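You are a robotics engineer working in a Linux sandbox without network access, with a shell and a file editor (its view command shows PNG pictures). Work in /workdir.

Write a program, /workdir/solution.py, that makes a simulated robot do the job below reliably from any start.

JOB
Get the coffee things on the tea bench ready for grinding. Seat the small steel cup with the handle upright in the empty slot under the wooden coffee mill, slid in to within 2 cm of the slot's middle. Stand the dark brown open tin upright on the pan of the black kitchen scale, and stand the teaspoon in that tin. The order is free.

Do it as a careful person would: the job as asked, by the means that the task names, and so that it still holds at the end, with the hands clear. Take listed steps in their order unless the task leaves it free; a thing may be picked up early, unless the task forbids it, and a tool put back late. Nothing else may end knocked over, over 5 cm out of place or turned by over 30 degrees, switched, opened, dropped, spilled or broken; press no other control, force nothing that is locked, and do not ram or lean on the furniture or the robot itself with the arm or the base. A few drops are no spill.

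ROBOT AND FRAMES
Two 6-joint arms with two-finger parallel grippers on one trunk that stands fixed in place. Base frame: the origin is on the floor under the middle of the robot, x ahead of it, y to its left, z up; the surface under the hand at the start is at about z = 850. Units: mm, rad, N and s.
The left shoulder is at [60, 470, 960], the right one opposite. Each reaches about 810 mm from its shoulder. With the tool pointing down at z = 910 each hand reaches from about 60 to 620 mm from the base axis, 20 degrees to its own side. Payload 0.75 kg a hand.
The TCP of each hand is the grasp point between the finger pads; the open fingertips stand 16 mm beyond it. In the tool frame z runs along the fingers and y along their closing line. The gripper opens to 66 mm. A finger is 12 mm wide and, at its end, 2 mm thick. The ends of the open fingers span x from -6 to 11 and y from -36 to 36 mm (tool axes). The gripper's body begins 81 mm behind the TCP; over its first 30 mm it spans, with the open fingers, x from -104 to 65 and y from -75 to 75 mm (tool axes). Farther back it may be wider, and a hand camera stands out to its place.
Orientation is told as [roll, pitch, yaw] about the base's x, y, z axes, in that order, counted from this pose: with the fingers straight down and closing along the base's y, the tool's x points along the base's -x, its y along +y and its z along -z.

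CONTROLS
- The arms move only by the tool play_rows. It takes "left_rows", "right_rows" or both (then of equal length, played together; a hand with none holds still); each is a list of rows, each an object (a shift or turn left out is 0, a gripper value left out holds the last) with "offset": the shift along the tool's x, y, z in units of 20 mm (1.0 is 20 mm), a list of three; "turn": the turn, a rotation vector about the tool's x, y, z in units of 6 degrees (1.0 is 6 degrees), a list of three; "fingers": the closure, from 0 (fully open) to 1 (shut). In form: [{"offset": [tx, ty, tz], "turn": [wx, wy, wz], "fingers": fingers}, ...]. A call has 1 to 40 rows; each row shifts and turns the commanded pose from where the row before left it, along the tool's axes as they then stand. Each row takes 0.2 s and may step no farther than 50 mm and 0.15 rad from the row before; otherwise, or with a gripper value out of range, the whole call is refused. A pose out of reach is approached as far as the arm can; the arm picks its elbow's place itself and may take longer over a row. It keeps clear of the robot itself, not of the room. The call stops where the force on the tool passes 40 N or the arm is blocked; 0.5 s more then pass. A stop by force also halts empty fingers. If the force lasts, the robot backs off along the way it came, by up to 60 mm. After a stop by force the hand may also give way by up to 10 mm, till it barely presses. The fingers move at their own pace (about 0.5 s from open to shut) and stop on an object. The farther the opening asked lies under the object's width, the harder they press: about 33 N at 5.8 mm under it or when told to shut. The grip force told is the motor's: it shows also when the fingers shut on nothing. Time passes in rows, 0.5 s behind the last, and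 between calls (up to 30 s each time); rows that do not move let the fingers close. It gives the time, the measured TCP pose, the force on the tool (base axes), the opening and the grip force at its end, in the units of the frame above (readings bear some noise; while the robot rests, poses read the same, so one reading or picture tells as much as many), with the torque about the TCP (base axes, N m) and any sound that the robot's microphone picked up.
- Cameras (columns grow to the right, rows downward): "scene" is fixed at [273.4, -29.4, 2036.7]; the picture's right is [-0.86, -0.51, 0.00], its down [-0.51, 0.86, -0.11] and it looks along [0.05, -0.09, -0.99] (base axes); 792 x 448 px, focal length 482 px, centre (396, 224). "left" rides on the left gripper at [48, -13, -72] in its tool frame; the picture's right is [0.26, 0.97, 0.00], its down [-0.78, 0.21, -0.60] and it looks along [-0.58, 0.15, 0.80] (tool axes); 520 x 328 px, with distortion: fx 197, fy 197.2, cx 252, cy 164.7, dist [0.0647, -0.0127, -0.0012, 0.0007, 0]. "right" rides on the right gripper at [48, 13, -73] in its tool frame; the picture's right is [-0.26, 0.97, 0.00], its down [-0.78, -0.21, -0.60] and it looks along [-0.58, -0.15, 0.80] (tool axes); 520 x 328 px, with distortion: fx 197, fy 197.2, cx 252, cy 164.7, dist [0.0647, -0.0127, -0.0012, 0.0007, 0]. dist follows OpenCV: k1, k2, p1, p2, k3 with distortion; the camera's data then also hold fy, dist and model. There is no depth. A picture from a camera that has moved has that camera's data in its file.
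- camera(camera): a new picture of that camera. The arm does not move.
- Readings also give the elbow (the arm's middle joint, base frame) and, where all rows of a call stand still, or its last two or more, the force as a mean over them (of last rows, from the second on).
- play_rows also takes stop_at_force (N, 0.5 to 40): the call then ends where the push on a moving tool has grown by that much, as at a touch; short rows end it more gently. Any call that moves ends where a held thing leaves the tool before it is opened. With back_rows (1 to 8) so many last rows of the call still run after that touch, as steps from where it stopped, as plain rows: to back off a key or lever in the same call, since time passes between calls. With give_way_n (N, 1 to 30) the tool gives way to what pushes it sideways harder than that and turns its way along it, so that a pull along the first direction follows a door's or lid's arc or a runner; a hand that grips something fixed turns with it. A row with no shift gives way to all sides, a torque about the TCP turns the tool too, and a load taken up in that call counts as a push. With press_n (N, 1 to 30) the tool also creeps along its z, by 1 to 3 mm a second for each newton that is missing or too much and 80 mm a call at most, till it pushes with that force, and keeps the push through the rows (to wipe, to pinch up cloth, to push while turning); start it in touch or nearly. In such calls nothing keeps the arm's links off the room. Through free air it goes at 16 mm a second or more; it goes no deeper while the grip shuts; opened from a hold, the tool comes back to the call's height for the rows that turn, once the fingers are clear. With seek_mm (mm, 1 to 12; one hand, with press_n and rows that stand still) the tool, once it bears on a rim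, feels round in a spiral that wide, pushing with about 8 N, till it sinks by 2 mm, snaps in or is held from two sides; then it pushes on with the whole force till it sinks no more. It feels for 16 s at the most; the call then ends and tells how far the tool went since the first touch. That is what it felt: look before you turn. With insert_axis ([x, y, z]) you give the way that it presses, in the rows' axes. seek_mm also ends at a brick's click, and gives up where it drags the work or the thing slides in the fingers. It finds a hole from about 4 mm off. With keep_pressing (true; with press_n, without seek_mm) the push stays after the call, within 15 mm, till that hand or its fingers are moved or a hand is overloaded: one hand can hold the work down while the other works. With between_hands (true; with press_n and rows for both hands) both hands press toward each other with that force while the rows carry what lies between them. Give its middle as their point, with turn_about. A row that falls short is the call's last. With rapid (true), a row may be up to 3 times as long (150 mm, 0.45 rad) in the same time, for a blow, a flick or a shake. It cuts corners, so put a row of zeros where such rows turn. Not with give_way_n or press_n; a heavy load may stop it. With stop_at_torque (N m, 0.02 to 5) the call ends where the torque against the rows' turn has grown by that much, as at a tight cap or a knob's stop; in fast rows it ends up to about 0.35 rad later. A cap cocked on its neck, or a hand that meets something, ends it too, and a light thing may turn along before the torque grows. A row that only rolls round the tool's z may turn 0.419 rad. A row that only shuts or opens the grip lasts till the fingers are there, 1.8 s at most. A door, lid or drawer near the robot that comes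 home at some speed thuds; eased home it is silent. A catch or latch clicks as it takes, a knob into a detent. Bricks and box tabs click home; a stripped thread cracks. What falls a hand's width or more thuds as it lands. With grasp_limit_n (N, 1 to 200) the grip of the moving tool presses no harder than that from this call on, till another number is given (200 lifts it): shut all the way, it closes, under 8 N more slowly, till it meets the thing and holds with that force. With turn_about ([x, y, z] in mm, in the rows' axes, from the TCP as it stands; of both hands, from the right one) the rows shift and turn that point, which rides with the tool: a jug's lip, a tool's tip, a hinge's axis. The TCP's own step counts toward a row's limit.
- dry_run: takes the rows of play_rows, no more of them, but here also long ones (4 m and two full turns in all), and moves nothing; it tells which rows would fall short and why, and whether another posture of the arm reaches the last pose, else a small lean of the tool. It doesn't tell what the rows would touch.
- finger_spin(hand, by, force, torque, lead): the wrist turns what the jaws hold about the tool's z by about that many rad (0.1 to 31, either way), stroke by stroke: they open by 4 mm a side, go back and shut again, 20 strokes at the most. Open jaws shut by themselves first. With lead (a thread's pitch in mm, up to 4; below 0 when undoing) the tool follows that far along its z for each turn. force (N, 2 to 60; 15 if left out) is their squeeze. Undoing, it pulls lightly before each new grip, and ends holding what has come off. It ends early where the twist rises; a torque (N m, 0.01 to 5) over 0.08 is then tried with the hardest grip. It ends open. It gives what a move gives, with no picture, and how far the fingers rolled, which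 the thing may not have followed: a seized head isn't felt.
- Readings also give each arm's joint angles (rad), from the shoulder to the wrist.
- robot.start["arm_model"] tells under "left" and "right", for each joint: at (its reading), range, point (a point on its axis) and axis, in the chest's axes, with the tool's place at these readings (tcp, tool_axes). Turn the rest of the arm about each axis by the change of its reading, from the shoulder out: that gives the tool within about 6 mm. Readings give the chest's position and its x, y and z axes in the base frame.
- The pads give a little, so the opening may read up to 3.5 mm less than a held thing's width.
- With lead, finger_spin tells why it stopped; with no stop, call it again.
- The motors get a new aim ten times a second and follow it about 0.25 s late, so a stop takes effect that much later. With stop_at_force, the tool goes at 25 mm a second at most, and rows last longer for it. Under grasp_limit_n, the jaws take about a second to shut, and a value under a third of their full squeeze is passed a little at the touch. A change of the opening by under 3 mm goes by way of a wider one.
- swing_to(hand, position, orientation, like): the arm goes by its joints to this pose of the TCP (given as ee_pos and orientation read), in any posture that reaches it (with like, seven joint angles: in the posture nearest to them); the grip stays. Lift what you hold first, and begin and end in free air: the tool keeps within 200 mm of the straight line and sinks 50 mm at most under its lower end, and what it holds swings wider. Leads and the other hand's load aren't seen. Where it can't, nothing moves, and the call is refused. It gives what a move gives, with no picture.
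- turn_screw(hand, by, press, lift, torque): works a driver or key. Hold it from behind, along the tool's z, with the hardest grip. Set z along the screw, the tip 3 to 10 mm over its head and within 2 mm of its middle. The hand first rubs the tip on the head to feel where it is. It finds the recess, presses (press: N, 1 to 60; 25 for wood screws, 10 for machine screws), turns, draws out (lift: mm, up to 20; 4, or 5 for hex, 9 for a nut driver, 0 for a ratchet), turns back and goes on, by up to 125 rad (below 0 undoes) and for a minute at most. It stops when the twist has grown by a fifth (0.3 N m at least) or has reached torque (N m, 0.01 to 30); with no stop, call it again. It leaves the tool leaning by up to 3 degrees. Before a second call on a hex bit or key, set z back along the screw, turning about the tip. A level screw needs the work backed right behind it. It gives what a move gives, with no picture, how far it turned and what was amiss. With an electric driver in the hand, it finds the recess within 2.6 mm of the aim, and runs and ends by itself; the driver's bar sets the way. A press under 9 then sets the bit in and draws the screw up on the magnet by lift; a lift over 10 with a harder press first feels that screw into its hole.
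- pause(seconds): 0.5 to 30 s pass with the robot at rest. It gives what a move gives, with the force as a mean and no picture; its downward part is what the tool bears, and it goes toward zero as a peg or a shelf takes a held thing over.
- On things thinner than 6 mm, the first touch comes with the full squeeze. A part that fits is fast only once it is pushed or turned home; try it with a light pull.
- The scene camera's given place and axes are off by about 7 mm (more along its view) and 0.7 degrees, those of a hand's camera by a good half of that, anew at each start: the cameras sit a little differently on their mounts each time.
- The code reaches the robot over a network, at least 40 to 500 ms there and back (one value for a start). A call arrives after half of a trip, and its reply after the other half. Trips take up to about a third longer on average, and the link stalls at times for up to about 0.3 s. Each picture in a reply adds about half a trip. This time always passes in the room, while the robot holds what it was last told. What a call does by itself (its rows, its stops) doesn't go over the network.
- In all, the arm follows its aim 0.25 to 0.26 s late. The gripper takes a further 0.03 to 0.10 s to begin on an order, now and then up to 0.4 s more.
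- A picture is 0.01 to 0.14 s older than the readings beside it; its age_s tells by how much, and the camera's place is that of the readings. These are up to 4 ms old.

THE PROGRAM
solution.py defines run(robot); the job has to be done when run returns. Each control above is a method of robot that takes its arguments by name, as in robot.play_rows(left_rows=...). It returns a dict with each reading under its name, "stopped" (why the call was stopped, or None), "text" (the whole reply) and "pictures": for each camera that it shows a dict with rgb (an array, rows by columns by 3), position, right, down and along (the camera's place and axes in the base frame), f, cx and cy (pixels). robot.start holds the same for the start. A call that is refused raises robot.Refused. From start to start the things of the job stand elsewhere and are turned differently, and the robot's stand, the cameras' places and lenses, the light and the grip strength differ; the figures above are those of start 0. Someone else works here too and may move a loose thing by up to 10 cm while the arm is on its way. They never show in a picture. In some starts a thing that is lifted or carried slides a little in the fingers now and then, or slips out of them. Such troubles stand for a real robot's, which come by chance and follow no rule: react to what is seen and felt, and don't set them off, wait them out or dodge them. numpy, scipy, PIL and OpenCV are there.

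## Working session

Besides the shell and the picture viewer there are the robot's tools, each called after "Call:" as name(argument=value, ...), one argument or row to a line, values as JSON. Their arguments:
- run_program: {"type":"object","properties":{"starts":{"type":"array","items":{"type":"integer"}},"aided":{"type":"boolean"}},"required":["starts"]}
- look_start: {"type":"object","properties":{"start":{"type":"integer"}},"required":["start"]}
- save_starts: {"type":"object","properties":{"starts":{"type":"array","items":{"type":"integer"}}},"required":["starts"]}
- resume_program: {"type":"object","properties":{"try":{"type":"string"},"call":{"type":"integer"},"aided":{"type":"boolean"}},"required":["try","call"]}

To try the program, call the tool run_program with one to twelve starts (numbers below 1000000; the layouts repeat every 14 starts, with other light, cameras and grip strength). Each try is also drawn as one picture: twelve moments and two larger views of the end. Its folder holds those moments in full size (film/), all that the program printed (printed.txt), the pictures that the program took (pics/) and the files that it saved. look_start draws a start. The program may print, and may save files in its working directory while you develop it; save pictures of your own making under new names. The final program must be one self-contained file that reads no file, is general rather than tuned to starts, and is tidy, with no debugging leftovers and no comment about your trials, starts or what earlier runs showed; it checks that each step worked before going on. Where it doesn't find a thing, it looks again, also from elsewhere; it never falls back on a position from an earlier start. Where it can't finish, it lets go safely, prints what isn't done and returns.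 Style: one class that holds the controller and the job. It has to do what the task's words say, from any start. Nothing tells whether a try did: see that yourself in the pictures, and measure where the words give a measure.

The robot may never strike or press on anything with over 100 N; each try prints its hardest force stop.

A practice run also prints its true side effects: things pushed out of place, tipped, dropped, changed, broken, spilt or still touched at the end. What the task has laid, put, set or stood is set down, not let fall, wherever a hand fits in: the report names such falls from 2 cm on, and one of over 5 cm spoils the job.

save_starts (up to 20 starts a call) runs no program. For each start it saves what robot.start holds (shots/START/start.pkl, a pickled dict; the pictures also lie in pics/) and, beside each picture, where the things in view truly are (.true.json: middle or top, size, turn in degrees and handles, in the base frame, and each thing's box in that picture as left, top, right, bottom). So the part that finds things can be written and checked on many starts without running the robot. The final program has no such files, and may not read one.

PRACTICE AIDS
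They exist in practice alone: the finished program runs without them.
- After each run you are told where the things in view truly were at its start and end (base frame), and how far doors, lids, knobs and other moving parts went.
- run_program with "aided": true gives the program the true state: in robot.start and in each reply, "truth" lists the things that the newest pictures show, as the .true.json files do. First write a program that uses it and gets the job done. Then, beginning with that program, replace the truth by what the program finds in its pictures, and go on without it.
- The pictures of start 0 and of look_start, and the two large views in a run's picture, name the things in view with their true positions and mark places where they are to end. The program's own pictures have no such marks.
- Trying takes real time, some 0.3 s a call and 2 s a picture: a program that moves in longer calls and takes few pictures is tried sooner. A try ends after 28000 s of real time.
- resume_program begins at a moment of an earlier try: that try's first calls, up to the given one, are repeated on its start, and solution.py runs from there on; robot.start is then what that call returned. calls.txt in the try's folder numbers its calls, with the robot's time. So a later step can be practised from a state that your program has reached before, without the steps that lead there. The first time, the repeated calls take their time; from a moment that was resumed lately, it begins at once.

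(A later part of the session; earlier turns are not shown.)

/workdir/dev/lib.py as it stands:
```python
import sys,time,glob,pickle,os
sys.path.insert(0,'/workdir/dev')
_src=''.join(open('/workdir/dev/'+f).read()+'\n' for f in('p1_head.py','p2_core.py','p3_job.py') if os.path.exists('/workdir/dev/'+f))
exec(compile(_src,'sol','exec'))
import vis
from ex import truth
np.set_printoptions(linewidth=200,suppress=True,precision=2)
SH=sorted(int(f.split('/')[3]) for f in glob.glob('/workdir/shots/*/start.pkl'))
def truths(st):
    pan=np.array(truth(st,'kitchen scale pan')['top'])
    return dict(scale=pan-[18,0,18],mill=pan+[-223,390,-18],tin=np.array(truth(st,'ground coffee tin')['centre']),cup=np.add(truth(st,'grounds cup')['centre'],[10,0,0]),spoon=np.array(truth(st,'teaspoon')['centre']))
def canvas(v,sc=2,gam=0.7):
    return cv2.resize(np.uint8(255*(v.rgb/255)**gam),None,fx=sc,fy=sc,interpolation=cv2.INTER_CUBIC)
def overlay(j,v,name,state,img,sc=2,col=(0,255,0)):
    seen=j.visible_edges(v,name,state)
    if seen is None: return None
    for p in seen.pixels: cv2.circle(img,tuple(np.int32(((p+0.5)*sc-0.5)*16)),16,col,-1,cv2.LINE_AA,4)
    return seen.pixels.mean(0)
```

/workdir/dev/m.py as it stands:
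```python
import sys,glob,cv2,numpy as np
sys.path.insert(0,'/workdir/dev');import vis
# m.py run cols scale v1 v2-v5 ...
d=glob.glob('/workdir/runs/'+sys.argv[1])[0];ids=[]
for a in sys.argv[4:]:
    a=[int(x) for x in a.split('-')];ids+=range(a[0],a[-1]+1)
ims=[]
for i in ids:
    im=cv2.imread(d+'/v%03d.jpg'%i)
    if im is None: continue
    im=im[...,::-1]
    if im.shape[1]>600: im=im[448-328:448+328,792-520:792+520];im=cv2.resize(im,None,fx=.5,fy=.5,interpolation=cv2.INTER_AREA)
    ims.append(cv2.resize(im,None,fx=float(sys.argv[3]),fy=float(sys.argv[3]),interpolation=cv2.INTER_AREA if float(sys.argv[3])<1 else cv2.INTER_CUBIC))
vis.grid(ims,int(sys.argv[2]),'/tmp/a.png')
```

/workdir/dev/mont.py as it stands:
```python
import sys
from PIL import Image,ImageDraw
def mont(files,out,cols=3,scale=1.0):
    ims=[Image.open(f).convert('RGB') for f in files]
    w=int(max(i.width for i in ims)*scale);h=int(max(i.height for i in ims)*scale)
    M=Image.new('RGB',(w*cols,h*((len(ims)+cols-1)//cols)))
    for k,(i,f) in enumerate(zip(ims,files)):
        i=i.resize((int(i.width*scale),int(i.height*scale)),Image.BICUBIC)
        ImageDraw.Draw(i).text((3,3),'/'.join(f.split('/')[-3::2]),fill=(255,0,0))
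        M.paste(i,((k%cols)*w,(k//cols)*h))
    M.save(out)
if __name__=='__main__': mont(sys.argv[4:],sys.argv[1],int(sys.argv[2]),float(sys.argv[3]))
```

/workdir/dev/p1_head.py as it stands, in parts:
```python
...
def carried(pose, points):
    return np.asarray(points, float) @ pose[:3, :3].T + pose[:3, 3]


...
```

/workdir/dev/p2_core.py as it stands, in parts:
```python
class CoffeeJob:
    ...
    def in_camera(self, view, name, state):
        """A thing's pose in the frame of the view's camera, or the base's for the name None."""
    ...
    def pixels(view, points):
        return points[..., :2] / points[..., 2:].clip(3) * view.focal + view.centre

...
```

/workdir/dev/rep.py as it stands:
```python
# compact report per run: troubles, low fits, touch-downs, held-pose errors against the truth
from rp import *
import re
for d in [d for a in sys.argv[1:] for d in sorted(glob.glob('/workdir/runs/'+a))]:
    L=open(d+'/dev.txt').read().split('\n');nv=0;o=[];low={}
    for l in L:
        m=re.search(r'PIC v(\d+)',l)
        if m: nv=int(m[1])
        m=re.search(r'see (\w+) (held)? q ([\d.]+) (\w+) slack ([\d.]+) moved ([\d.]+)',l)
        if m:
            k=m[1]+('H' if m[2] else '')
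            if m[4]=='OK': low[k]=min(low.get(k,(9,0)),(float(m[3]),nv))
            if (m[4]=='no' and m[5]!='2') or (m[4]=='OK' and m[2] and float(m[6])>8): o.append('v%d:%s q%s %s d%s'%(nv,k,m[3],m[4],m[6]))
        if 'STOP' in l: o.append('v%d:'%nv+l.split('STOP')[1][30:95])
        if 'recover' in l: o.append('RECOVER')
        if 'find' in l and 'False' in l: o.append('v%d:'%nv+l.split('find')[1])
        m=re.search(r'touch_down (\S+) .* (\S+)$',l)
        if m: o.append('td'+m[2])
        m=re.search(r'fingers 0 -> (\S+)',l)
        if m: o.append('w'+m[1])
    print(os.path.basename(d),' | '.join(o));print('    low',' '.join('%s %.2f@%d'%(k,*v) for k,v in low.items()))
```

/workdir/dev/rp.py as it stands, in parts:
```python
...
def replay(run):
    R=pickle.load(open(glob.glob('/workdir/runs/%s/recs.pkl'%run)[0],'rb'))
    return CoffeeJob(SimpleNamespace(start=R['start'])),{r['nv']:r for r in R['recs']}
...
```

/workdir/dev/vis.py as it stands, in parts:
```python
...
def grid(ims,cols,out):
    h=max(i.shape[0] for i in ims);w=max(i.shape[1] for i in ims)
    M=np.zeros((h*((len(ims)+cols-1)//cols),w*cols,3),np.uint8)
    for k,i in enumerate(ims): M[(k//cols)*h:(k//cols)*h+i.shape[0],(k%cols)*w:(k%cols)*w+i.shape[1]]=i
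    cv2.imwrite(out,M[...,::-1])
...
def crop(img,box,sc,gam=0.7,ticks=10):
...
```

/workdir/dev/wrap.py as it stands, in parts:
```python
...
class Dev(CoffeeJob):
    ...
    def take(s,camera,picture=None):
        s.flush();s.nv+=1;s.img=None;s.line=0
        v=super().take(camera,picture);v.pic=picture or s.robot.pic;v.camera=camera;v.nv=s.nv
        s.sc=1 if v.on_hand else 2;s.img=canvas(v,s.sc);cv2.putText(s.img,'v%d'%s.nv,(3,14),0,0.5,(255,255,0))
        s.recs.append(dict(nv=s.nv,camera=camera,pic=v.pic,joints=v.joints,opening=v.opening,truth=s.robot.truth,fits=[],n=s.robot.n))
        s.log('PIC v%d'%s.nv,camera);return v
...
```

Call:
run_program(
  starts=[4,7,9,11],
  aided=true,
)

```text
start 4: the program ran to its end; ended at 351 s after 212 calls; force stops 0; side effects: none; picture: runs/010_start4/film.png
truly, at the start (base frame, mm): grounds cup middle [312.0, -192.0, 878.0], turned -90.0 degrees; ground coffee tin middle [436.0, -221.0, 892.0], turned 63.0 degrees; kitchen scale pan top [633.0, -320.0, 868.0], turned -90.0 degrees; teaspoon middle [384.0, -366.0, 852.0], turned -93.0 degrees; guest cup middle [575.0, 470.0, 882.0], turned -90.0 degrees; kitchen scale tare button middle [529.0, -375.0, 869.0], slid to -0.0 (shut 0.0, open 2.0); tea cup middle [560.0, 310.0, 889.0], turned -90.0 degrees; guest cup middle [575.0, 610.0, 882.0], turned -90.0 degrees; serving tray middle [635.0, 540.0, 859.0], turned -90.0 degrees; wooden saucer middle [685.0, 470.0, 863.0], turned -90.0 degrees; tea cup middle [660.0, 310.0, 889.0], turned -90.0 degrees; kitchen scale middle [615.0, -320.0, 859.0], turned -90.0 degrees; wooden saucer middle [685.0, 610.0, 863.0], turned -90.0 degrees; matcha bowl middle [580.0, 170.0, 885.0], turned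 -90.0 degrees
truly, at the end (base frame, mm): grounds cup middle [397.0, 72.0, 890.0], turned -90.0 degrees; ground coffee tin middle [635.0, -308.0, 910.0], turned 49.0 degrees; teaspoon middle [644.0, -302.0, 923.0], turned -137.0 degrees; guest cup middle [575.0, 470.0, 882.0], turned -90.0 degrees; tea cup middle [560.0, 310.0, 889.0], turned -90.0 degrees; guest cup middle [575.0, 610.0, 882.0], turned -90.0 degrees; serving tray middle [635.0, 540.0, 859.0], turned -90.0 degrees; kitchen scale tare button middle [529.0, -375.0, 869.0], slid to -0.0 (shut 0.0, open 2.0); wooden saucer middle [685.0, 470.0, 863.0], turned -90.0 degrees; tea cup middle [660.0, 310.0, 889.0], turned -90.0 degrees; wooden saucer middle [685.0, 610.0, 863.0], turned -90.0 degrees; matcha bowl middle [580.0, 170.0, 885.0], turned -90.0 degrees
truly, parts that move: kitchen scale tare button slides from 0 (shut) to 2 (open) mm: -0 at the start, -0 to -0 on the way, -0 at the end; coffee mill crank turns from 0 (shut) to 360 (open) degrees: -0 at the start, -0 to 0.1 on the way, 0.1 at the end; kettle switch turns from 0 (shut) to 14 (open) degrees: 0 at the start, 0 to 0 on the way, 0 at the end; tea chest top drawer slides from 0 (shut) to 416 (open) mm: 0 at the start, 0 to 0 on the way, 0 at the end; kettle lid turns from 0 (shut) to 82 (open) degrees: -0 at the start, -0 to -0 on the way, -0 at the end
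Trouble with the spoon: the spoon is not where it was.

start 7: the program ran to its end; ended at 346 s after 251 calls; force stops 1, the hardest at 40 N; side effects: bench spoon is still touched; picture: runs/010_start7/film.png
truly, at the start (base frame, mm): grounds cup middle [418.0, -63.0, 878.0], turned -90.0 degrees; ground coffee tin middle [477.0, -268.0, 892.0], turned -103.0 degrees; kitchen scale pan top [683.0, -320.0, 868.0], turned -90.0 degrees; teaspoon middle [376.0, -236.0, 852.0], turned 81.0 degrees; coffee mill crank middle [460.0, 8.0, 1036.0], turned to -0.0 degrees (shut 0.0, open 360.0); guest cup middle [625.0, 470.0, 882.0], turned -90.0 degrees; tea cup middle [610.0, 310.0, 889.0], turned -90.0 degrees; guest cup middle [625.0, 610.0, 882.0], turned -90.0 degrees; kitchen scale tare button middle [579.0, -375.0, 869.0], slid to -0.0 (shut 0.0, open 2.0); serving tray middle [685.0, 540.0, 859.0], turned -90.0 degrees; tea cup middle [710.0, 310.0, 889.0], turned -90.0 degrees; wooden saucer middle [735.0, 470.0, 863.0], turned -90.0 degrees; coffee mill middle [460.0, 70.0, 927.0], turned -90.0 degrees; kitchen scale middle [665.0, -320.0, 859.0], turned -90.0 degrees; wooden saucer middle [735.0, 610.0, 863.0], turned -90.0 degrees; matcha bowl middle [630.0, 170.0, 885.0], turned -90.0 degrees
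truly, at the end (base frame, mm): ground coffee tin middle [678.0, -321.0, 910.0], turned -118.0 degrees; teaspoon middle [378.0, -236.0, 882.0], turned 79.0 degrees; kitchen scale tare button middle [579.0, -375.0, 869.0], slid to -0.0 (shut 0.0, open 2.0); kitchen scale middle [665.0, -320.0, 859.0], turned -90.0 degrees; guest cup middle [625.0, 470.0, 882.0], turned -90.0 degrees; table cloth middle [645.0, -103.0, 851.0], its own corners [[561.0, -19.0, 851.0], [565.0, -184.0, 852.0], [721.0, -185.0, 851.0], [717.0, -19.0, 853.0]], 100% lying open; coffee mill crank middle [460.0, 8.0, 1036.0], turned to 0.0 degrees (shut 0.0, open 360.0); tea cup middle [610.0, 310.0, 889.0], turned -90.0 degrees; guest cup middle [625.0, 610.0, 882.0], turned -90.0 degrees; coffee mill middle [460.0, 70.0, 927.0], turned -90.0 degrees; serving tray middle [685.0, 540.0, 859.0], turned -90.0 degrees; bamboo whisk middle [610.0, 55.0, 903.0], turned -90.0 degrees; tea cup middle [710.0, 310.0, 889.0], turned -90.0 degrees; wooden saucer middle [735.0, 470.0, 863.0], turned -90.0 degrees; wooden saucer middle [735.0, 610.0, 863.0], turned -90.0 degrees; matcha bowl middle [630.0, 170.0, 885.0], turned -90.0 degrees
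truly, parts that move: coffee mill crank turns from 0 (shut) to 360 (open) degrees: -0 at the start, -0 to -0 on the way, 0 at the end; kitchen scale tare button slides from 0 (shut) to 2 (open) mm: -0 at the start, -0 to -0 on the way, -0 at the end; green tea button slides from 0 (shut) to 3 (open) mm: -0 at the start, -0 to -0 on the way, -0 at the end; kettle switch turns from 0 (shut) to 14 (open) degrees: 0 at the start, 0 to 0 on the way, 0 at the end; kettle lid turns from 0 (shut) to 82 (open) degrees: -0 at the start, -0 to -0 on the way, -0 at the end; tea chest top drawer slides from 0 (shut) to 416 (open) mm: 0 at the start, 0 to 0 on the way, 0 at the end
Trouble with the cup: the cup is not where it was.
Trouble with the spoon: the tin is not where it was.
Trouble with the spoon: a move was stopped (stopped in row 1 (right hand): the force on the tool passed its limit at 40 N (the readings are from after
Traceback (most recent call last):
  File "sol", line 459, in place
  File "sol", line 456, in pose
  File "sol", line 453, in relative
KeyError: 'tin'

start 9: the program ran to its end; ended at 254 s after 175 calls; force stops 1, the hardest at 45 N; side effects: none; picture: runs/010_start9/film.png
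truly, at the start (base frame, mm): grounds cup middle [321.0, -44.0, 878.0], turned -90.0 degrees; ground coffee tin middle [493.0, -300.0, 892.0], turned 75.0 degrees; kitchen scale pan top [683.0, -320.0, 868.0], turned -90.0 degrees; teaspoon middle [335.0, -369.0, 852.0], turned -9.0 degrees; guest cup middle [625.0, 470.0, 882.0], turned -90.0 degrees; kitchen scale tare button middle [579.0, -375.0, 869.0], slid to -0.0 (shut 0.0, open 2.0); tea cup middle [610.0, 310.0, 889.0], turned -90.0 degrees; guest cup middle [625.0, 610.0, 882.0], turned -90.0 degrees; serving tray middle [685.0, 540.0, 859.0], turned -90.0 degrees; tea cup middle [710.0, 310.0, 889.0], turned -90.0 degrees; wooden saucer middle [735.0, 470.0, 863.0], turned -90.0 degrees; kitchen scale middle [665.0, -320.0, 859.0], turned -90.0 degrees; wooden saucer middle [735.0, 610.0, 863.0], turned -90.0 degrees; matcha bowl middle [630.0, 170.0, 885.0], turned -90.0 degrees; coffee mill crank middle [460.0, 8.0, 1036.0], turned to -0.0 degrees (shut 0.0, open 360.0)
truly, at the end (base frame, mm): grounds cup middle [447.0, 74.0, 890.0], turned -90.0 degrees; ground coffee tin middle [635.0, -330.0, 910.0], turned 66.0 degrees; kitchen scale pan top [683.0, -320.0, 868.0], turned -90.0 degrees; teaspoon middle [654.0, -320.0, 930.0], turned -157.0 degrees; guest cup middle [625.0, 470.0, 882.0], turned -90.0 degrees; tea cup middle [610.0, 310.0, 889.0], turned -90.0 degrees; guest cup middle [625.0, 610.0, 882.0], turned -90.0 degrees; serving tray middle [685.0, 540.0, 859.0], turned -90.0 degrees; kitchen scale tare button middle [579.0, -375.0, 869.0], slid to -0.0 (shut 0.0, open 2.0); tea cup middle [710.0, 310.0, 889.0], turned -90.0 degrees; wooden saucer middle [735.0, 470.0, 863.0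], turned -90.0 degrees; wooden saucer middle [735.0, 610.0, 863.0], turned -90.0 degrees; matcha bowl middle [630.0, 170.0, 885.0], turned -90.0 degrees
truly, parts that move: kitchen scale tare button slides from 0 (shut) to 2 (open) mm: -0 at the start, -0 to -0 on the way, -0 at the end; coffee mill crank turns from 0 (shut) to 360 (open) degrees: -0 at the start, -0 to -0 on the way, 0 at the end; kettle switch turns from 0 (shut) to 14 (open) degrees: 0 at the start, 0 to 0 on the way, 0 at the end; tea chest top drawer slides from 0 (shut) to 416 (open) mm: 0 at the start, 0 to 0 on the way, 0 at the end; kettle lid turns from 0 (shut) to 82 (open) degrees: -0 at the start, -0 to -0 on the way, -0 at the end
Trouble with the spoon: a move was stopped (stopped in row 1 (right hand): the force on the tool passed its limit at 45 N (the readings are from after

start 11: the program ran to its end; ended at 294 s after 209 calls; force stops 0; side effects: none; picture: runs/010_start11/film.png
truly, at the start (base frame, mm): grounds cup middle [508.0, -86.0, 878.0], turned -90.0 degrees; ground coffee tin middle [520.0, -185.0, 892.0], turned 5.0 degrees; kitchen scale pan top [683.0, -320.0, 868.0], turned -90.0 degrees; teaspoon middle [330.0, -251.0, 852.0], turned -168.0 degrees; guest cup middle [625.0, 470.0, 882.0], turned -90.0 degrees; kitchen scale tare button middle [579.0, -375.0, 869.0], slid to -0.0 (shut 0.0, open 2.0); tea cup middle [610.0, 310.0, 889.0], turned -90.0 degrees; guest cup middle [625.0, 610.0, 882.0], turned -90.0 degrees; coffee mill crank middle [460.0, 8.0, 1036.0], turned to -0.0 degrees (shut 0.0, open 360.0); serving tray middle [685.0, 540.0, 859.0], turned -90.0 degrees; kitchen scale middle [665.0, -320.0, 859.0], turned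 -90.0 degrees; tea cup middle [710.0, 310.0, 889.0], turned -90.0 degrees; wooden saucer middle [735.0, 470.0, 863.0], turned -90.0 degrees; wooden saucer middle [735.0, 610.0, 863.0], turned -90.0 degrees; matcha bowl middle [630.0, 170.0, 885.0], turned -90.0 degrees
truly, at the end (base frame, mm): ground coffee tin middle [643.0, -325.0, 910.0], turned -10.0 degrees; teaspoon middle [660.0, -319.0, 928.0], turned -144.0 degrees; guest cup middle [625.0, 470.0, 882.0], turned -90.0 degrees; tea cup middle [610.0, 310.0, 889.0], turned -90.0 degrees; guest cup middle [625.0, 610.0, 882.0], turned -90.0 degrees; green tea button middle [-50.0, -638.0, 1075.0], slid to -0.0 (shut 0.0, open 3.0); serving tray middle [685.0, 540.0, 859.0], turned -90.0 degrees; kitchen scale tare button middle [579.0, -375.0, 869.0], slid to -0.0 (shut 0.0, open 2.0); tea cup middle [710.0, 310.0, 889.0], turned -90.0 degrees; wooden saucer middle [735.0, 470.0, 863.0], turned -90.0 degrees; wooden saucer middle [735.0, 610.0, 863.0], turned -90.0 degrees; matcha bowl middle [630.0, 170.0, 885.0], turned -90.0 degrees
truly, parts that move: kitchen scale tare button slides from 0 (shut) to 2 (open) mm: -0 at the start, -0 to -0 on the way, -0 at the end; coffee mill crank turns from 0 (shut) to 360 (open) degrees: -0 at the start, -0 to -0 on the way, 0 at the end; green tea button slides from 0 (shut) to 3 (open) mm: -0 at the start, -0 to -0 on the way, -0 at the end; kettle switch turns from 0 (shut) to 14 (open) degrees: 0 at the start, 0 to 0 on the way, 0 at the end; kettle lid turns from 0 (shut) to 82 (open) degrees: -0 at the start, -0 to -0 on the way, -0 at the end; tea chest top drawer slides from 0 (shut) to 416 (open) mm: 0 at the start, 0 to 0 on the way, 0 at the end
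Trouble with the spoon: the spoon is not where it was.
```

```bash
cd /workdir/dev; python3 rep.py '010*'; cat > tr.py <<'E'
from rp import *
j,R=replay(sys.argv[1]);n={'tin':'ground coffee tin','cup':'grounds cup','spoon':'teaspoon'};a=[int(x) for x in sys.argv[2].split('-')]
for nv in range(a[0],a[-1]+1):
    if nv in R: print(nv,'w%.1f'%R[nv]['opening'],*['%s %s y%s t%s'%(k,np.int32(t['centre']),t.get('yaw'),t.get('tilt')) for k in sys.argv[3:] for t in R[nv]['truth'] or [] if t['name']==n[k]])
E
sed -n '/== fetch_spoon/,$p' ../runs/010_start9/dev.txt | grep -E "touch|STOP|see tin" | cut -c1-150;  grep -E "see (tin|scale)" ../runs/010_start9/dev.txt | cut -c1-110 | head -14
```

```text
010_start11 w4.0 | td1.5/13 | w19.0 | td2.8/4 | td-3.6/16 | w8.4 | v30:spoonH q0.34 no d2.7 | v30:spoonH q0.26 no d11.3 | RECOVER | td0.1/10 | td-6.2/12 | w8.4 | td1.4/9
    low scale 0.83@6 tin 0.60@6 tinH 0.63@7 mill 0.77@18 cup 0.79@13 cupH 0.83@21 spoon 0.64@23 spoonH 0.47@37
010_start4 w4.3 | td-2.2/9 | w19.1 | td2.8/6 | td1.6/15 | w8.3 | v30:spoonH q0.32 no d3.7 | v30:spoonH q0.42 no d13.0 | RECOVER | td0.4/11 | td1.0/14 | w8.5 | v38:tin q0.46 no d7.1 | v39:spoonH q0.30 no d0.7 | v39:spoonH q0.54 OK d13.0 | td-2.2/5 | v40:tin q0.54 no d26.8
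    low scale 0.83@6 tin 0.58@38 tinH 0.67@7 mill 0.83@17 cup 0.78@13 cupH 0.82@17 spoon 0.75@24 spoonH 0.51@37
010_start7 w5.2 | td-0.4/2 | v13:cup q0.50 no d15.3 | v13:cup q0.48 no d32.4 | RECOVER | w19.2 | td0.8/6 | td-3.0/12 | w8.0 | v33:spoonH q0.40 no d0.7 | v33:spoonH q0.61 OK d20.3 | v35:tin q0.39 no d12.7 | v35:tin q0.39 no d23.8 | RECOVER | td-0.4/13 | v36: tin False | td-3.9/14 | v41:: the force on the tool passed its limit at 40 N (the readings ar | RECOVER | td-7.2/11 | w8.4
    low scale 0.70@6 tin 0.69@9 tinH 0.64@8 mill 0.77@22 cup 0.72@27 cupH 0.82@22 spoon 0.58@46 spoonH 0.54@34
010_start9 w5.1 | td-2.0/13 | v13:cup q0.51 no d8.3 | w19.1 | v18:cupH q0.71 OK d15.5 | td2.0/6 | td2.9/26 | v27:: the force on the tool passed its limit at 45 N (the readings ar | RECOVER | td3.1/16 | w8.1 | v36:spoonH q0.38 no d2.3 | td-0.6/7
    low scale 0.74@7 tin 0.57@37 tinH 0.60@7 mill 0.73@18 cup 0.73@13 cupH 0.71@18 spoon 0.69@25 spoonH 0.51@36
115 touch_down 2.9 10.8/8 6.4/8 4.4/8 3.0/12 2.9/26
116 STOP stopped in row 1 (right hand): the force on the tool passed its limit at 45 N (the readings are from after the stop); the commanded pose is n
139 touch_down 3.1 10.5/8 5.4/8 3.8/7 3.2/8 3.1/16
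149   see tin  q 0.78 OK slack 2.5 moved 1.9 at [675 -335 868] hd -12 tilt 0.2 dq [-1.8 0.5 -1.1 1.4 1.1 0.4]
167 touch_down -0.6 10.1/5 6.1/5 2.6/5 3.2/5 0.7/5 0.7/6 -0.7/6 0.2/7 -0.5/7 -0.6/7
172   see tin  q 0.57 OK slack 2.5 moved 5.0 at [673 -336 868] hd -11 tilt 0.1 dq [-1.5 0.8 -1.2 0.5 0.5 -0.5]
6   see scale  q 0.89 OK slack 2.5 moved 33.3 at [670 -346 850] hd -4 tilt 0.1 dq [-1.5 0.4 -0.5 0.3 0.7 3.0]
6   see tin  q 0.76 OK slack 2 moved 9.5 at [498 -309 850] hd 0 tilt 0.1 dq [-2.0 0.2 -0.3 1.5 0.4 0.6]
12   see tin  q 0.79 OK slack 2.5 moved 0.5 at [501 -308 850] hd 0 tilt 0.1 dq [-2.0 0.4 -0.2 1.8 -0.4 0.6]
12   see scale  q 0.85 OK slack 2 moved 2.6 at [672 -334 850] hd -2 tilt 0.2 dq [-1.9 0.3 -0.1 1.7 -0.1 0.8]
15   see tin  q 0.75 OK slack 2.5 moved 1.0 at [500 -307 850] hd 0 tilt 0.2 dq [-1.9 0.2 -0.2 1.7 -0.2 0.7]
15   see scale  q 0.83 OK slack 2 moved 2.7 at [673 -334 850] hd -2 tilt 0.2 dq [-1.9 0.0 0.0 1.6 -0.0 0.8]
17   see tin  q 0.68 OK slack 2.5 moved 1.0 at [496 -309 850] hd 0 tilt 0.2 dq [-1.9 0.1 0.1 1.6 0.1 0.7]
17   see scale  q 0.58 no slack 2 moved 3.2 at [673 -334 850] hd -2 tilt 0.2 dq [-1.9 0.1 0.1 1.6 0.1 0.7]
22   see tin held q 0.60 OK slack 2.5 moved 6.5 at [499 -304 885] hd -3 tilt 4.3 dq [-1.9 0.1 0.1 1.6 0.1 0.7]
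22   see scale  q 0.74 OK slack 2 moved 5.4 at [671 -335 850] hd -2 tilt 0.2 dq [-1.9 0.1 -0.2 1.6 -0.1 0.7]
26   see tin held q 0.65 OK slack 2.5 moved 2.6 at [680 -334 883] hd -11 tilt 2.2 dq [-1.9 0.1 -0.2 1.6 -0.1 0
26   see scale  q 0.83 OK slack 2 moved 2.5 at [671 -334 850] hd -2 tilt 0.2 dq [-2.0 0.2 -0.2 1.5 0.0 0.5]
40   see tin  q 0.72 OK slack 2.5 moved 12.2 at [680 -337 868] hd -12 tilt 0.1 dq [-2.3 0.9 -0.9 1.9 -0.9 0.9]
40   see scale  q 0.87 OK slack 2 moved 5.7 at [678 -334 851] hd -2 tilt 0.3 dq [-2.2 1.0 -1.0 1.8 -0.4 0.9]
```

```bash
cd /workdir/dev; python3 tr.py 010_start9 6-10 tin; python3 tr.py 010_start9 34-42 tin spoon; python3 tr.py 010_start11 7-9 tin;  python3 tr.py 010_start11 28-42 tin spoon; tail -12 ../runs/010_start9/dev.txt | cut -c1-120
```

```text
6 w40.0 tin [ 493 -300  892] y75.0 t0
7 w5.1 tin [ 497 -299  930] y70.0 t5
8 w5.1 tin [ 674 -325  926] y63.0 t2
9 w36.1 tin [ 665 -323  910] y63.0 t0
10 w66.0 tin [ 665 -323  910] y63.0 t0
34 w8.1 tin [ 665 -323  910] y63.0 t0 spoon [ 538 -355  999] y-166.0 t76
35 w8.1 tin [ 665 -323  910] y63.0 t0 spoon [ 537 -354  999] y-166.0 t76
36 w8.1 tin [ 665 -323  910] y63.0 t0 spoon [ 677 -319 1036] y-167.0 t76
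37 w36.1 tin [ 635 -330  910] y66.0 t0 spoon [ 654 -320  930] y-157.0 t67
38 w36.1 tin [ 635 -330  910] y66.0 t0 spoon [ 654 -320  930] y-157.0 t67
7 w4.0 tin [ 523 -183  933] y4.0 t6
8 w4.0 tin [ 676 -322  924] y-15.0 t2
9 w35.8 tin [ 670 -322  910] y-14.0 t0
28 w8.4 tin [ 670 -322  910] y-14.0 t0 spoon [ 546 -354  990] y-175.0 t74
29 w8.4 tin [ 670 -322  910] y-14.0 t0 spoon [ 546 -354  990] y-175.0 t74
30 w8.4 tin [ 670 -322  910] y-14.0 t0 spoon [ 683 -319 1032] y-170.0 t75
31 w36.4 tin [ 658 -325  910] y-17.0 t0 spoon [ 331 -253  852] y-168.0 t3
32 w34.2 tin [ 658 -325  910] y-17.0 t0 spoon [ 331 -253  852] y-168.0 t3
33 w34.2 tin [ 658 -325  910] y-17.0 t0 spoon [ 331 -253  852] y-168.0 t3
34 w34.2 tin [ 658 -325  910] y-17.0 t0 spoon [ 331 -253  852] y-168.0 t3
35 w34.2 tin [ 658 -325  910] y-17.0 t0 spoon [ 331 -253  852] y-168.0 t3
36 w8.4 tin [ 658 -325  910] y-17.0 t0 spoon [ 329 -254  883] y-169.0 t2
37 w8.4 tin [ 658 -325  910] y-17.0 t0 spoon [ 548 -356  992] y-167.0 t75
38 w8.4 tin [ 658 -325  910] y-17.0 t0 spoon [ 548 -356  991] y-167.0 t75
39 w8.4 tin [ 658 -325  910] y-17.0 t0 spoon [ 675 -324 1033] y-168.0 t75
40 w36.4 tin [ 643 -325  910] y-10.0 t0 spoon [ 660 -319  928] y-144.0 t63
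41 w36.4 tin [ 643 -325  910] y-10.0 t0 spoon [ 660 -319  928] y-144.0 t63
156 go [669 -330 1032] calls 1 err [-0.2 1.3 1.8] [-0.2 -0.4 -0.2] F [1 2 2] w 8.1 t 226
157 go [669 -330 995] calls 1 err [-0.9 2.2 -0.2] [0.3 0.0 0.2] F [-1 1 1] w 8.1 t 228
167 touch_down -0.6 10.1/5 6.1/5 2.6/5 3.2/5 0.7/5 0.7/6 -0.7/6 0.2/7 -0.5/7 -0.6/7
167 == let_go
168 fingers 36 -> 36.1 grip 0.1
170 go [611 -342 1005] calls 2 err [-0.6 -0.4 -0.2] [0.2 0.1 -0.1] F [13 2 -4] w 36.1 t 242
171 go [542 -357 1005] calls 1 err [1.2 0.6 3.3] [0.1 -0.5 0.1] F [14 5 -4] w 36.1 t 244
172 PIC v37 right
172   see tin  q 0.57 OK slack 2.5 moved 5.0 at [673 -336 868] hd -11 tilt 0.1 dq [-1.5 0.8 -1.2 0.5 0.5 -0.5]
172 == survey []
173 go [543 -354 1090] calls 1 err [-3.8 -2.6 -6.0] [0.1 0.8 -0.2] F [0 -2 -4] w 36.1 t 246
175 PIC v38 scene
```

View /workdir/runs/010_start9/film.png

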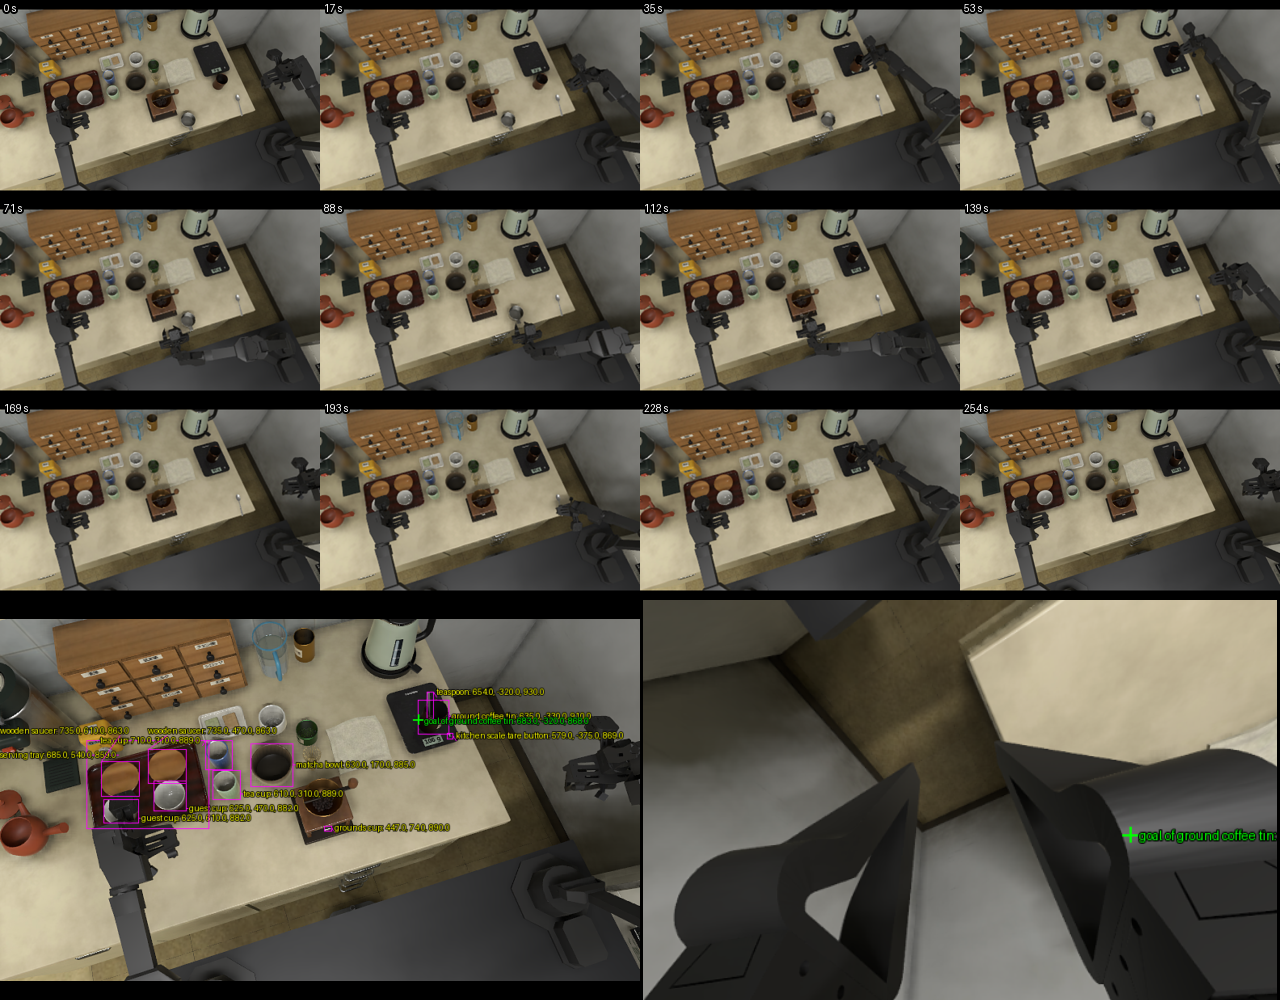

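```bash
cd /workdir/dev; python3 m.py 010_start9 3 1 35-37; cp /tmp/a.png /tmp/b.png; python3 m.py 010_start11 3 1 29-30 40;  cp /tmp/a.png /tmp/c.png; python3 m.py 010_start7 3 1 33 35-36; python3 mont.py /tmp/d.png 1 1 /tmp/b.png /tmp/c.png /tmp/a.png; ls ../runs/010_start9/film; tail -32 ../runs/010_start9/calls.txt | cut -c1-110 | sed -n '8,16p;22,32p'; python3 tr.py 010_start7 32-37 tin spoon
```

```text
00_0s.png
01_17s.png
02_35s.png
03_53s.png
04_71s.png
05_88s.png
06_112s.png
07_139s.png
08_169s.png
09_193s.png
10_228s.png
11_254s.png
151 219.1 s play_rows
152 221.2 s play_rows
153 222.1 s play_rows
154 223.1 s play_rows
155 223.3 s camera
156 225.7 s play_rows
157 227.5 s play_rows
158 228.6 s play_rows
159 229.7 s play_rows
165 235.0 s play_rows
166 235.9 s play_rows
167 236.8 s play_rows
168 238.7 s play_rows
169 240.8 s play_rows
170 242.1 s play_rows
171 243.8 s play_rows
172 243.9 s camera
173 246.1 s play_rows
174 253.2 s play_rows
175 253.3 s camera
32 w33.9 tin [ 678 -321  910] y-118.0 t0 spoon [ 376 -236  852] y81.0 t3
33 w8.0 tin [ 678 -321  910] y-118.0 t0 spoon [ 375 -236  884] y80.0 t3
34 w8.0 tin [ 678 -321  910] y-118.0 t0 spoon [ 532 -353 1002] y-174.0 t60
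35 w8.0 tin [ 678 -321  910] y-118.0 t0 spoon [ 532 -353 1002] y-174.0 t60
36 w36.0 tin [ 678 -321  910] y-118.0 t0 spoon [ 376 -236  852] y80.0 t3
37 w33.9 tin [ 678 -321  910] y-118.0 t0 spoon [ 376 -236  852] y80.0 t3
```

View /tmp/d.png

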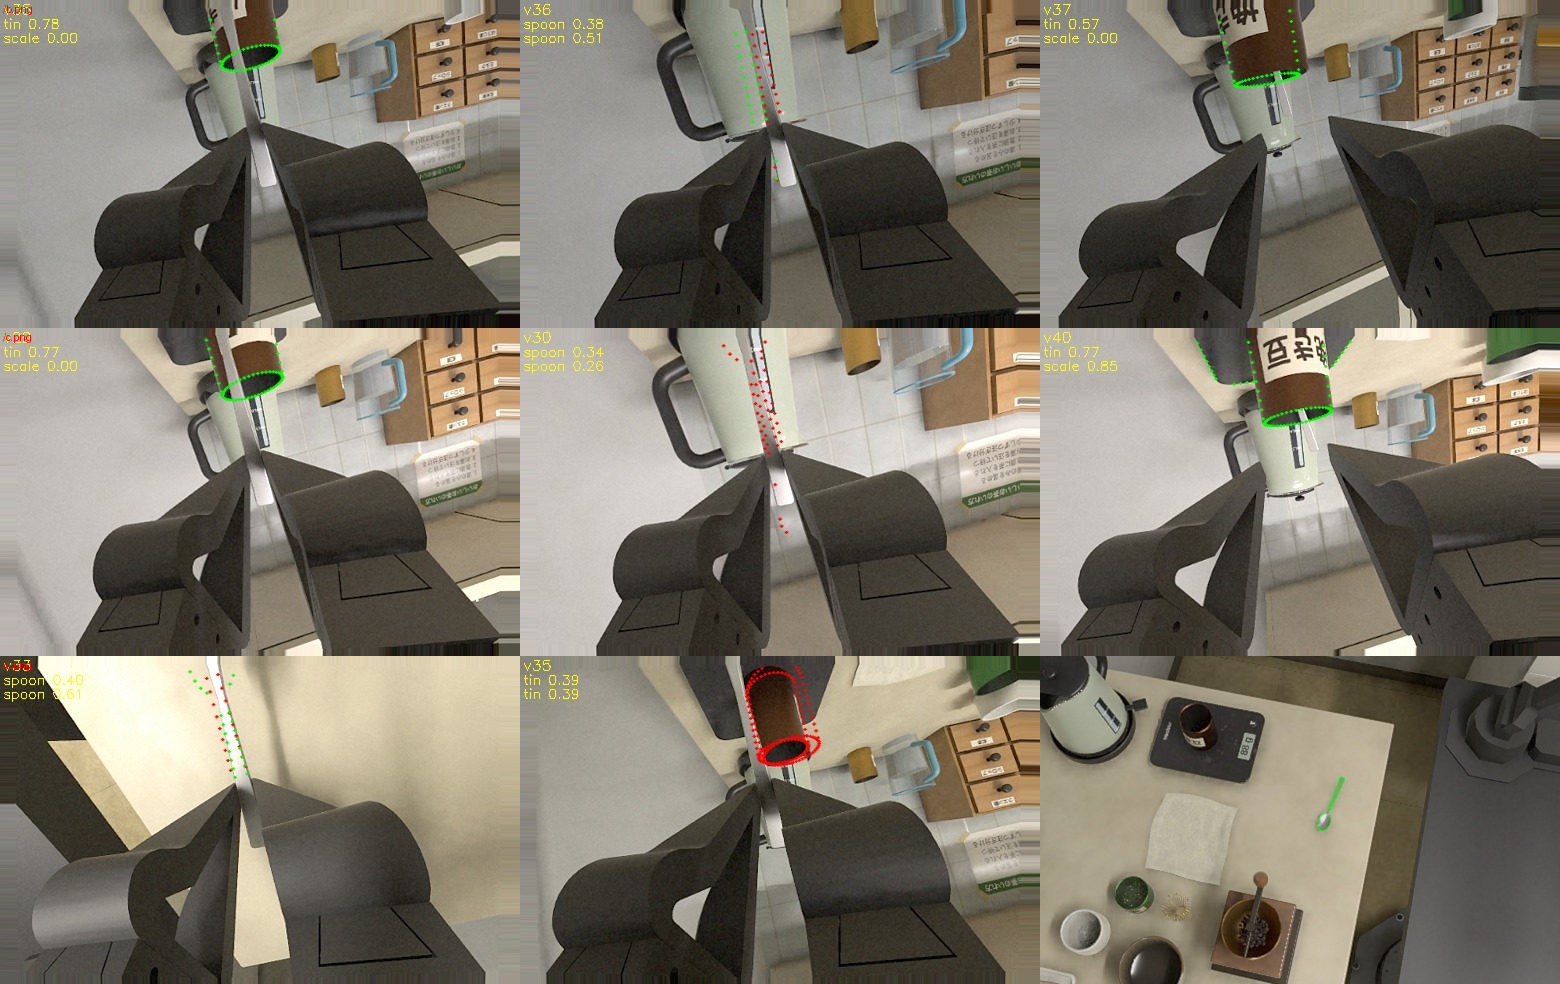

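```bash
cd /workdir/dev; python3 tr.py 010_start9 12-23 cup; grep -E "see cup" ../runs/010_start9/dev.txt | cut -c1-90; python3 tr.py 010_start7 11-15 cup; python3 tr.py 010_start4 29-31 tin spoon;  python3 tr.py 010_start4 37-41 tin spoon; grep touch_down ../runs/010_start{7,11}/dev.txt | cut -c17-200
```

```text
12 w46.0 cup [321 -44 878] y-90.0 t0
13 w46.0 cup [345 -99 878] y-92.0 t0
14 w46.0 cup [345 -99 878] y-92.0 t0
15 w46.0 cup [345 -99 878] y-92.0 t0
16 w46.0 cup [345 -99 878] y-92.0 t0
17 w19.1 cup [346 -99 901] y-95.0 t1
18 w19.1 cup [321  69 887] y-91.0 t12
19 w19.1 cup [359  70 897] y-90.0 t1
20 w19.1 cup [386  71 899] y-90.0 t2
21 w19.1 cup [416  70 897] y-90.0 t3
22 w19.1 cup [446  72 896] y-90.0 t3
23 w36.1 cup [447  74 890] y-90.0 t0
53   see cup  q 0.83 OK slack 2.5 moved 7.1 at [340 -45 850] hd -0 tilt 0.0 dq [-1.9 0.5 -
56   see cup  q 0.51 no slack 2.5 moved 8.3 at [340 -45 850] hd -0 tilt 0.0 dq [-1.9 0.5 -
56   see cup  q 0.73 OK slack 10 moved 60.0 at [359 -94 850] hd -3 tilt 0.0 dq [-1.5 0.5 -
59   see cup  q 0.77 OK slack 2.5 moved 0.7 at [360 -95 850] hd -5 tilt 0.0 dq [-1.4 0.7 -
62   see cup  q 0.77 OK slack 2.5 moved 0.9 at [360 -95 850] hd -5 tilt 0.0 dq [-1.4 0.6 -
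65   see cup  q 0.77 OK slack 2.5 moved 1.9 at [362 -96 850] hd -2 tilt 0.0 dq [-1.4 0.5 -
70   see cup held q 0.84 OK slack 2.5 moved 1.3 at [363 -97 874] hd -5 tilt 2.2 dq [-1.4 0
74   see cup held q 0.71 OK slack 2.5 moved 15.5 at [334 70 859] hd -1 tilt 10.3 dq [-1.4 
78   see cup held q 0.90 OK slack 2.5 moved 0.5 at [380 68 870] hd -0 tilt 1.3 dq [-1.7 0.
81   see cup held q 0.89 OK slack 2.5 moved 0.1 at [406 69 872] hd -1 tilt 0.1 dq [-1.7 0.
83   see cup held q 0.81 OK slack 2.5 moved 0.5 at [437 68 870] hd -1 tilt 0.3 dq [-1.6 0.
85   see cup held q 0.82 OK slack 2.5 moved 1.1 at [466 69 869] hd -0 tilt 1.5 dq [-1.7 0.
96   see cup  q 0.75 OK slack 2 moved 2.0 at [467 71 862] hd -0 tilt 0.0 dq [-1.5 0.3 -0.7
11 w66.1 cup [418 -63 878] y-90.0 t0
12 w45.8 cup [418 -63 878] y-90.0 t0
13 w45.8 cup [ 340 -102  878] y-89.0 t0
14 w45.8 cup [ 340 -102  878] y-89.0 t0
15 w66.1 cup [ 340 -102  878] y-89.0 t0
29 w8.3 tin [ 634 -323  910] y46.0 t0 spoon [ 509 -361 1001] y-168.0 t73
30 w8.3 tin [ 634 -323  910] y46.0 t0 spoon [ 640 -318 1033] y-167.0 t73
31 w36.2 tin [ 634 -323  910] y46.0 t0 spoon [ 385 -361  852] y-93.0 t3
37 w8.3 tin [ 634 -323  910] y46.0 t0 spoon [ 510 -351  998] y-166.0 t78
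38 w8.3 tin [ 634 -323  910] y46.0 t0 spoon [ 510 -351  998] y-166.0 t78
39 w8.3 tin [ 634 -323  910] y46.0 t0 spoon [ 669 -300 1016] y-153.0 t75
40 w36.2 tin [ 635 -308  910] y49.0 t0 spoon [ 644 -302  923] y-137.0 t56
41 w36.2 tin [ 635 -308  910] y49.0 t0 spoon [ 644 -302  923] y-137.0 t56
t7/dev.txt:42 touch_down -0.4 14.1/2 9.7/2 9.6/2 5.1/2 5.4/-1 5.6/2 2.0/2 1.7/3 -0.0/4 -0.5/6 -0.6/2 -0.4/2
t7/dev.txt:124 touch_down 0.8 3.5/1 2.3/3 2.7/4 2.0/4 0.8/4 0.9/5 1.1/6 0.8/6
t7/dev.txt:156 touch_down -3.0 9.9/5 7.7/6 4.6/7 3.0/7 2.1/7 -0.1/7 -2.5/8 -3.0/12
t7/dev.txt:180 touch_down -0.4 7.8/7 4.7/7 2.1/7 0.6/7 -0.1/9 -0.4/13
t7/dev.txt:212 touch_down -3.9 11.6/5 8.6/7 6.0/7 4.1/7 2.5/6 0.7/7 -0.2/7 -2.5/8 -3.6/8 -3.9/12 -3.9/14
t7/dev.txt:246 touch_down -7.2 17.2/4 14.9/7 11.3/7 6.9/7 4.3/8 3.1/7 0.2/7 -2.1/6 -2.0/8 -3.6/7 -4.5/7 -5.8/7 -6.6/8 -7.2/11
t11/dev.txt:33 touch_down 1.5 14.6/5 10.8/6 6.2/6 4.8/6 3.7/6 1.6/6 1.5/13
t11/dev.txt:83 touch_down 2.8 5.4/2 3.6/1 3.2/2 2.2/4 2.5/3 2.8/4
t11/dev.txt:112 touch_down -3.6 11.3/4 7.9/6 5.8/5 3.1/6 1.3/5 0.5/5 -0.7/6 -1.5/6 -3.5/9 -3.5/12 -3.6/16
t11/dev.txt:144 touch_down 0.1 7.4/6 4.8/5 4.0/6 1.5/6 1.0/7 0.1/10
t11/dev.txt:173 touch_down -6.2 13.7/4 10.4/6 6.1/6 2.9/6 1.2/5 0.3/5 -1.5/6 -2.3/6 -4.1/6 -5.3/7 -6.2/10 -6.2/12
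t11/dev.txt:201 touch_down 1.4 12.3/5 10.1/4 7.6/6 6.3/5 2.9/5 3.4/6 1.9/6 2.2/8 1.5/7 1.4/9
```

```bash
cd /workdir/dev; cat > t10.py <<'E'
from rp import *
ims=[]
for a in sys.argv[1:]:
    run,*nv=a.split(':');j,R=replay(run);r=R[int(nv[0])] if nv else [r for r in R.values() if r['camera']=='scene'][-1]
    v=j.take('scene',r['pic']);t=[t for t in r['truth'] if t['name']=='ground coffee tin'][0]
    x,y=np.int32(j.pixels(v,carried(j.in_camera(v,None,j.state),t['centre'])));ims.append(vis.crop(r['pic']['rgb'],(x-40,max(0,y-40),x+40,y+40),4,ticks=0))
vis.grid(ims,4,'/tmp/a.png')
E
python3 t10.py 010_start4 010_start9 010_start11 010_start7:36
```

```text
(no output)
```

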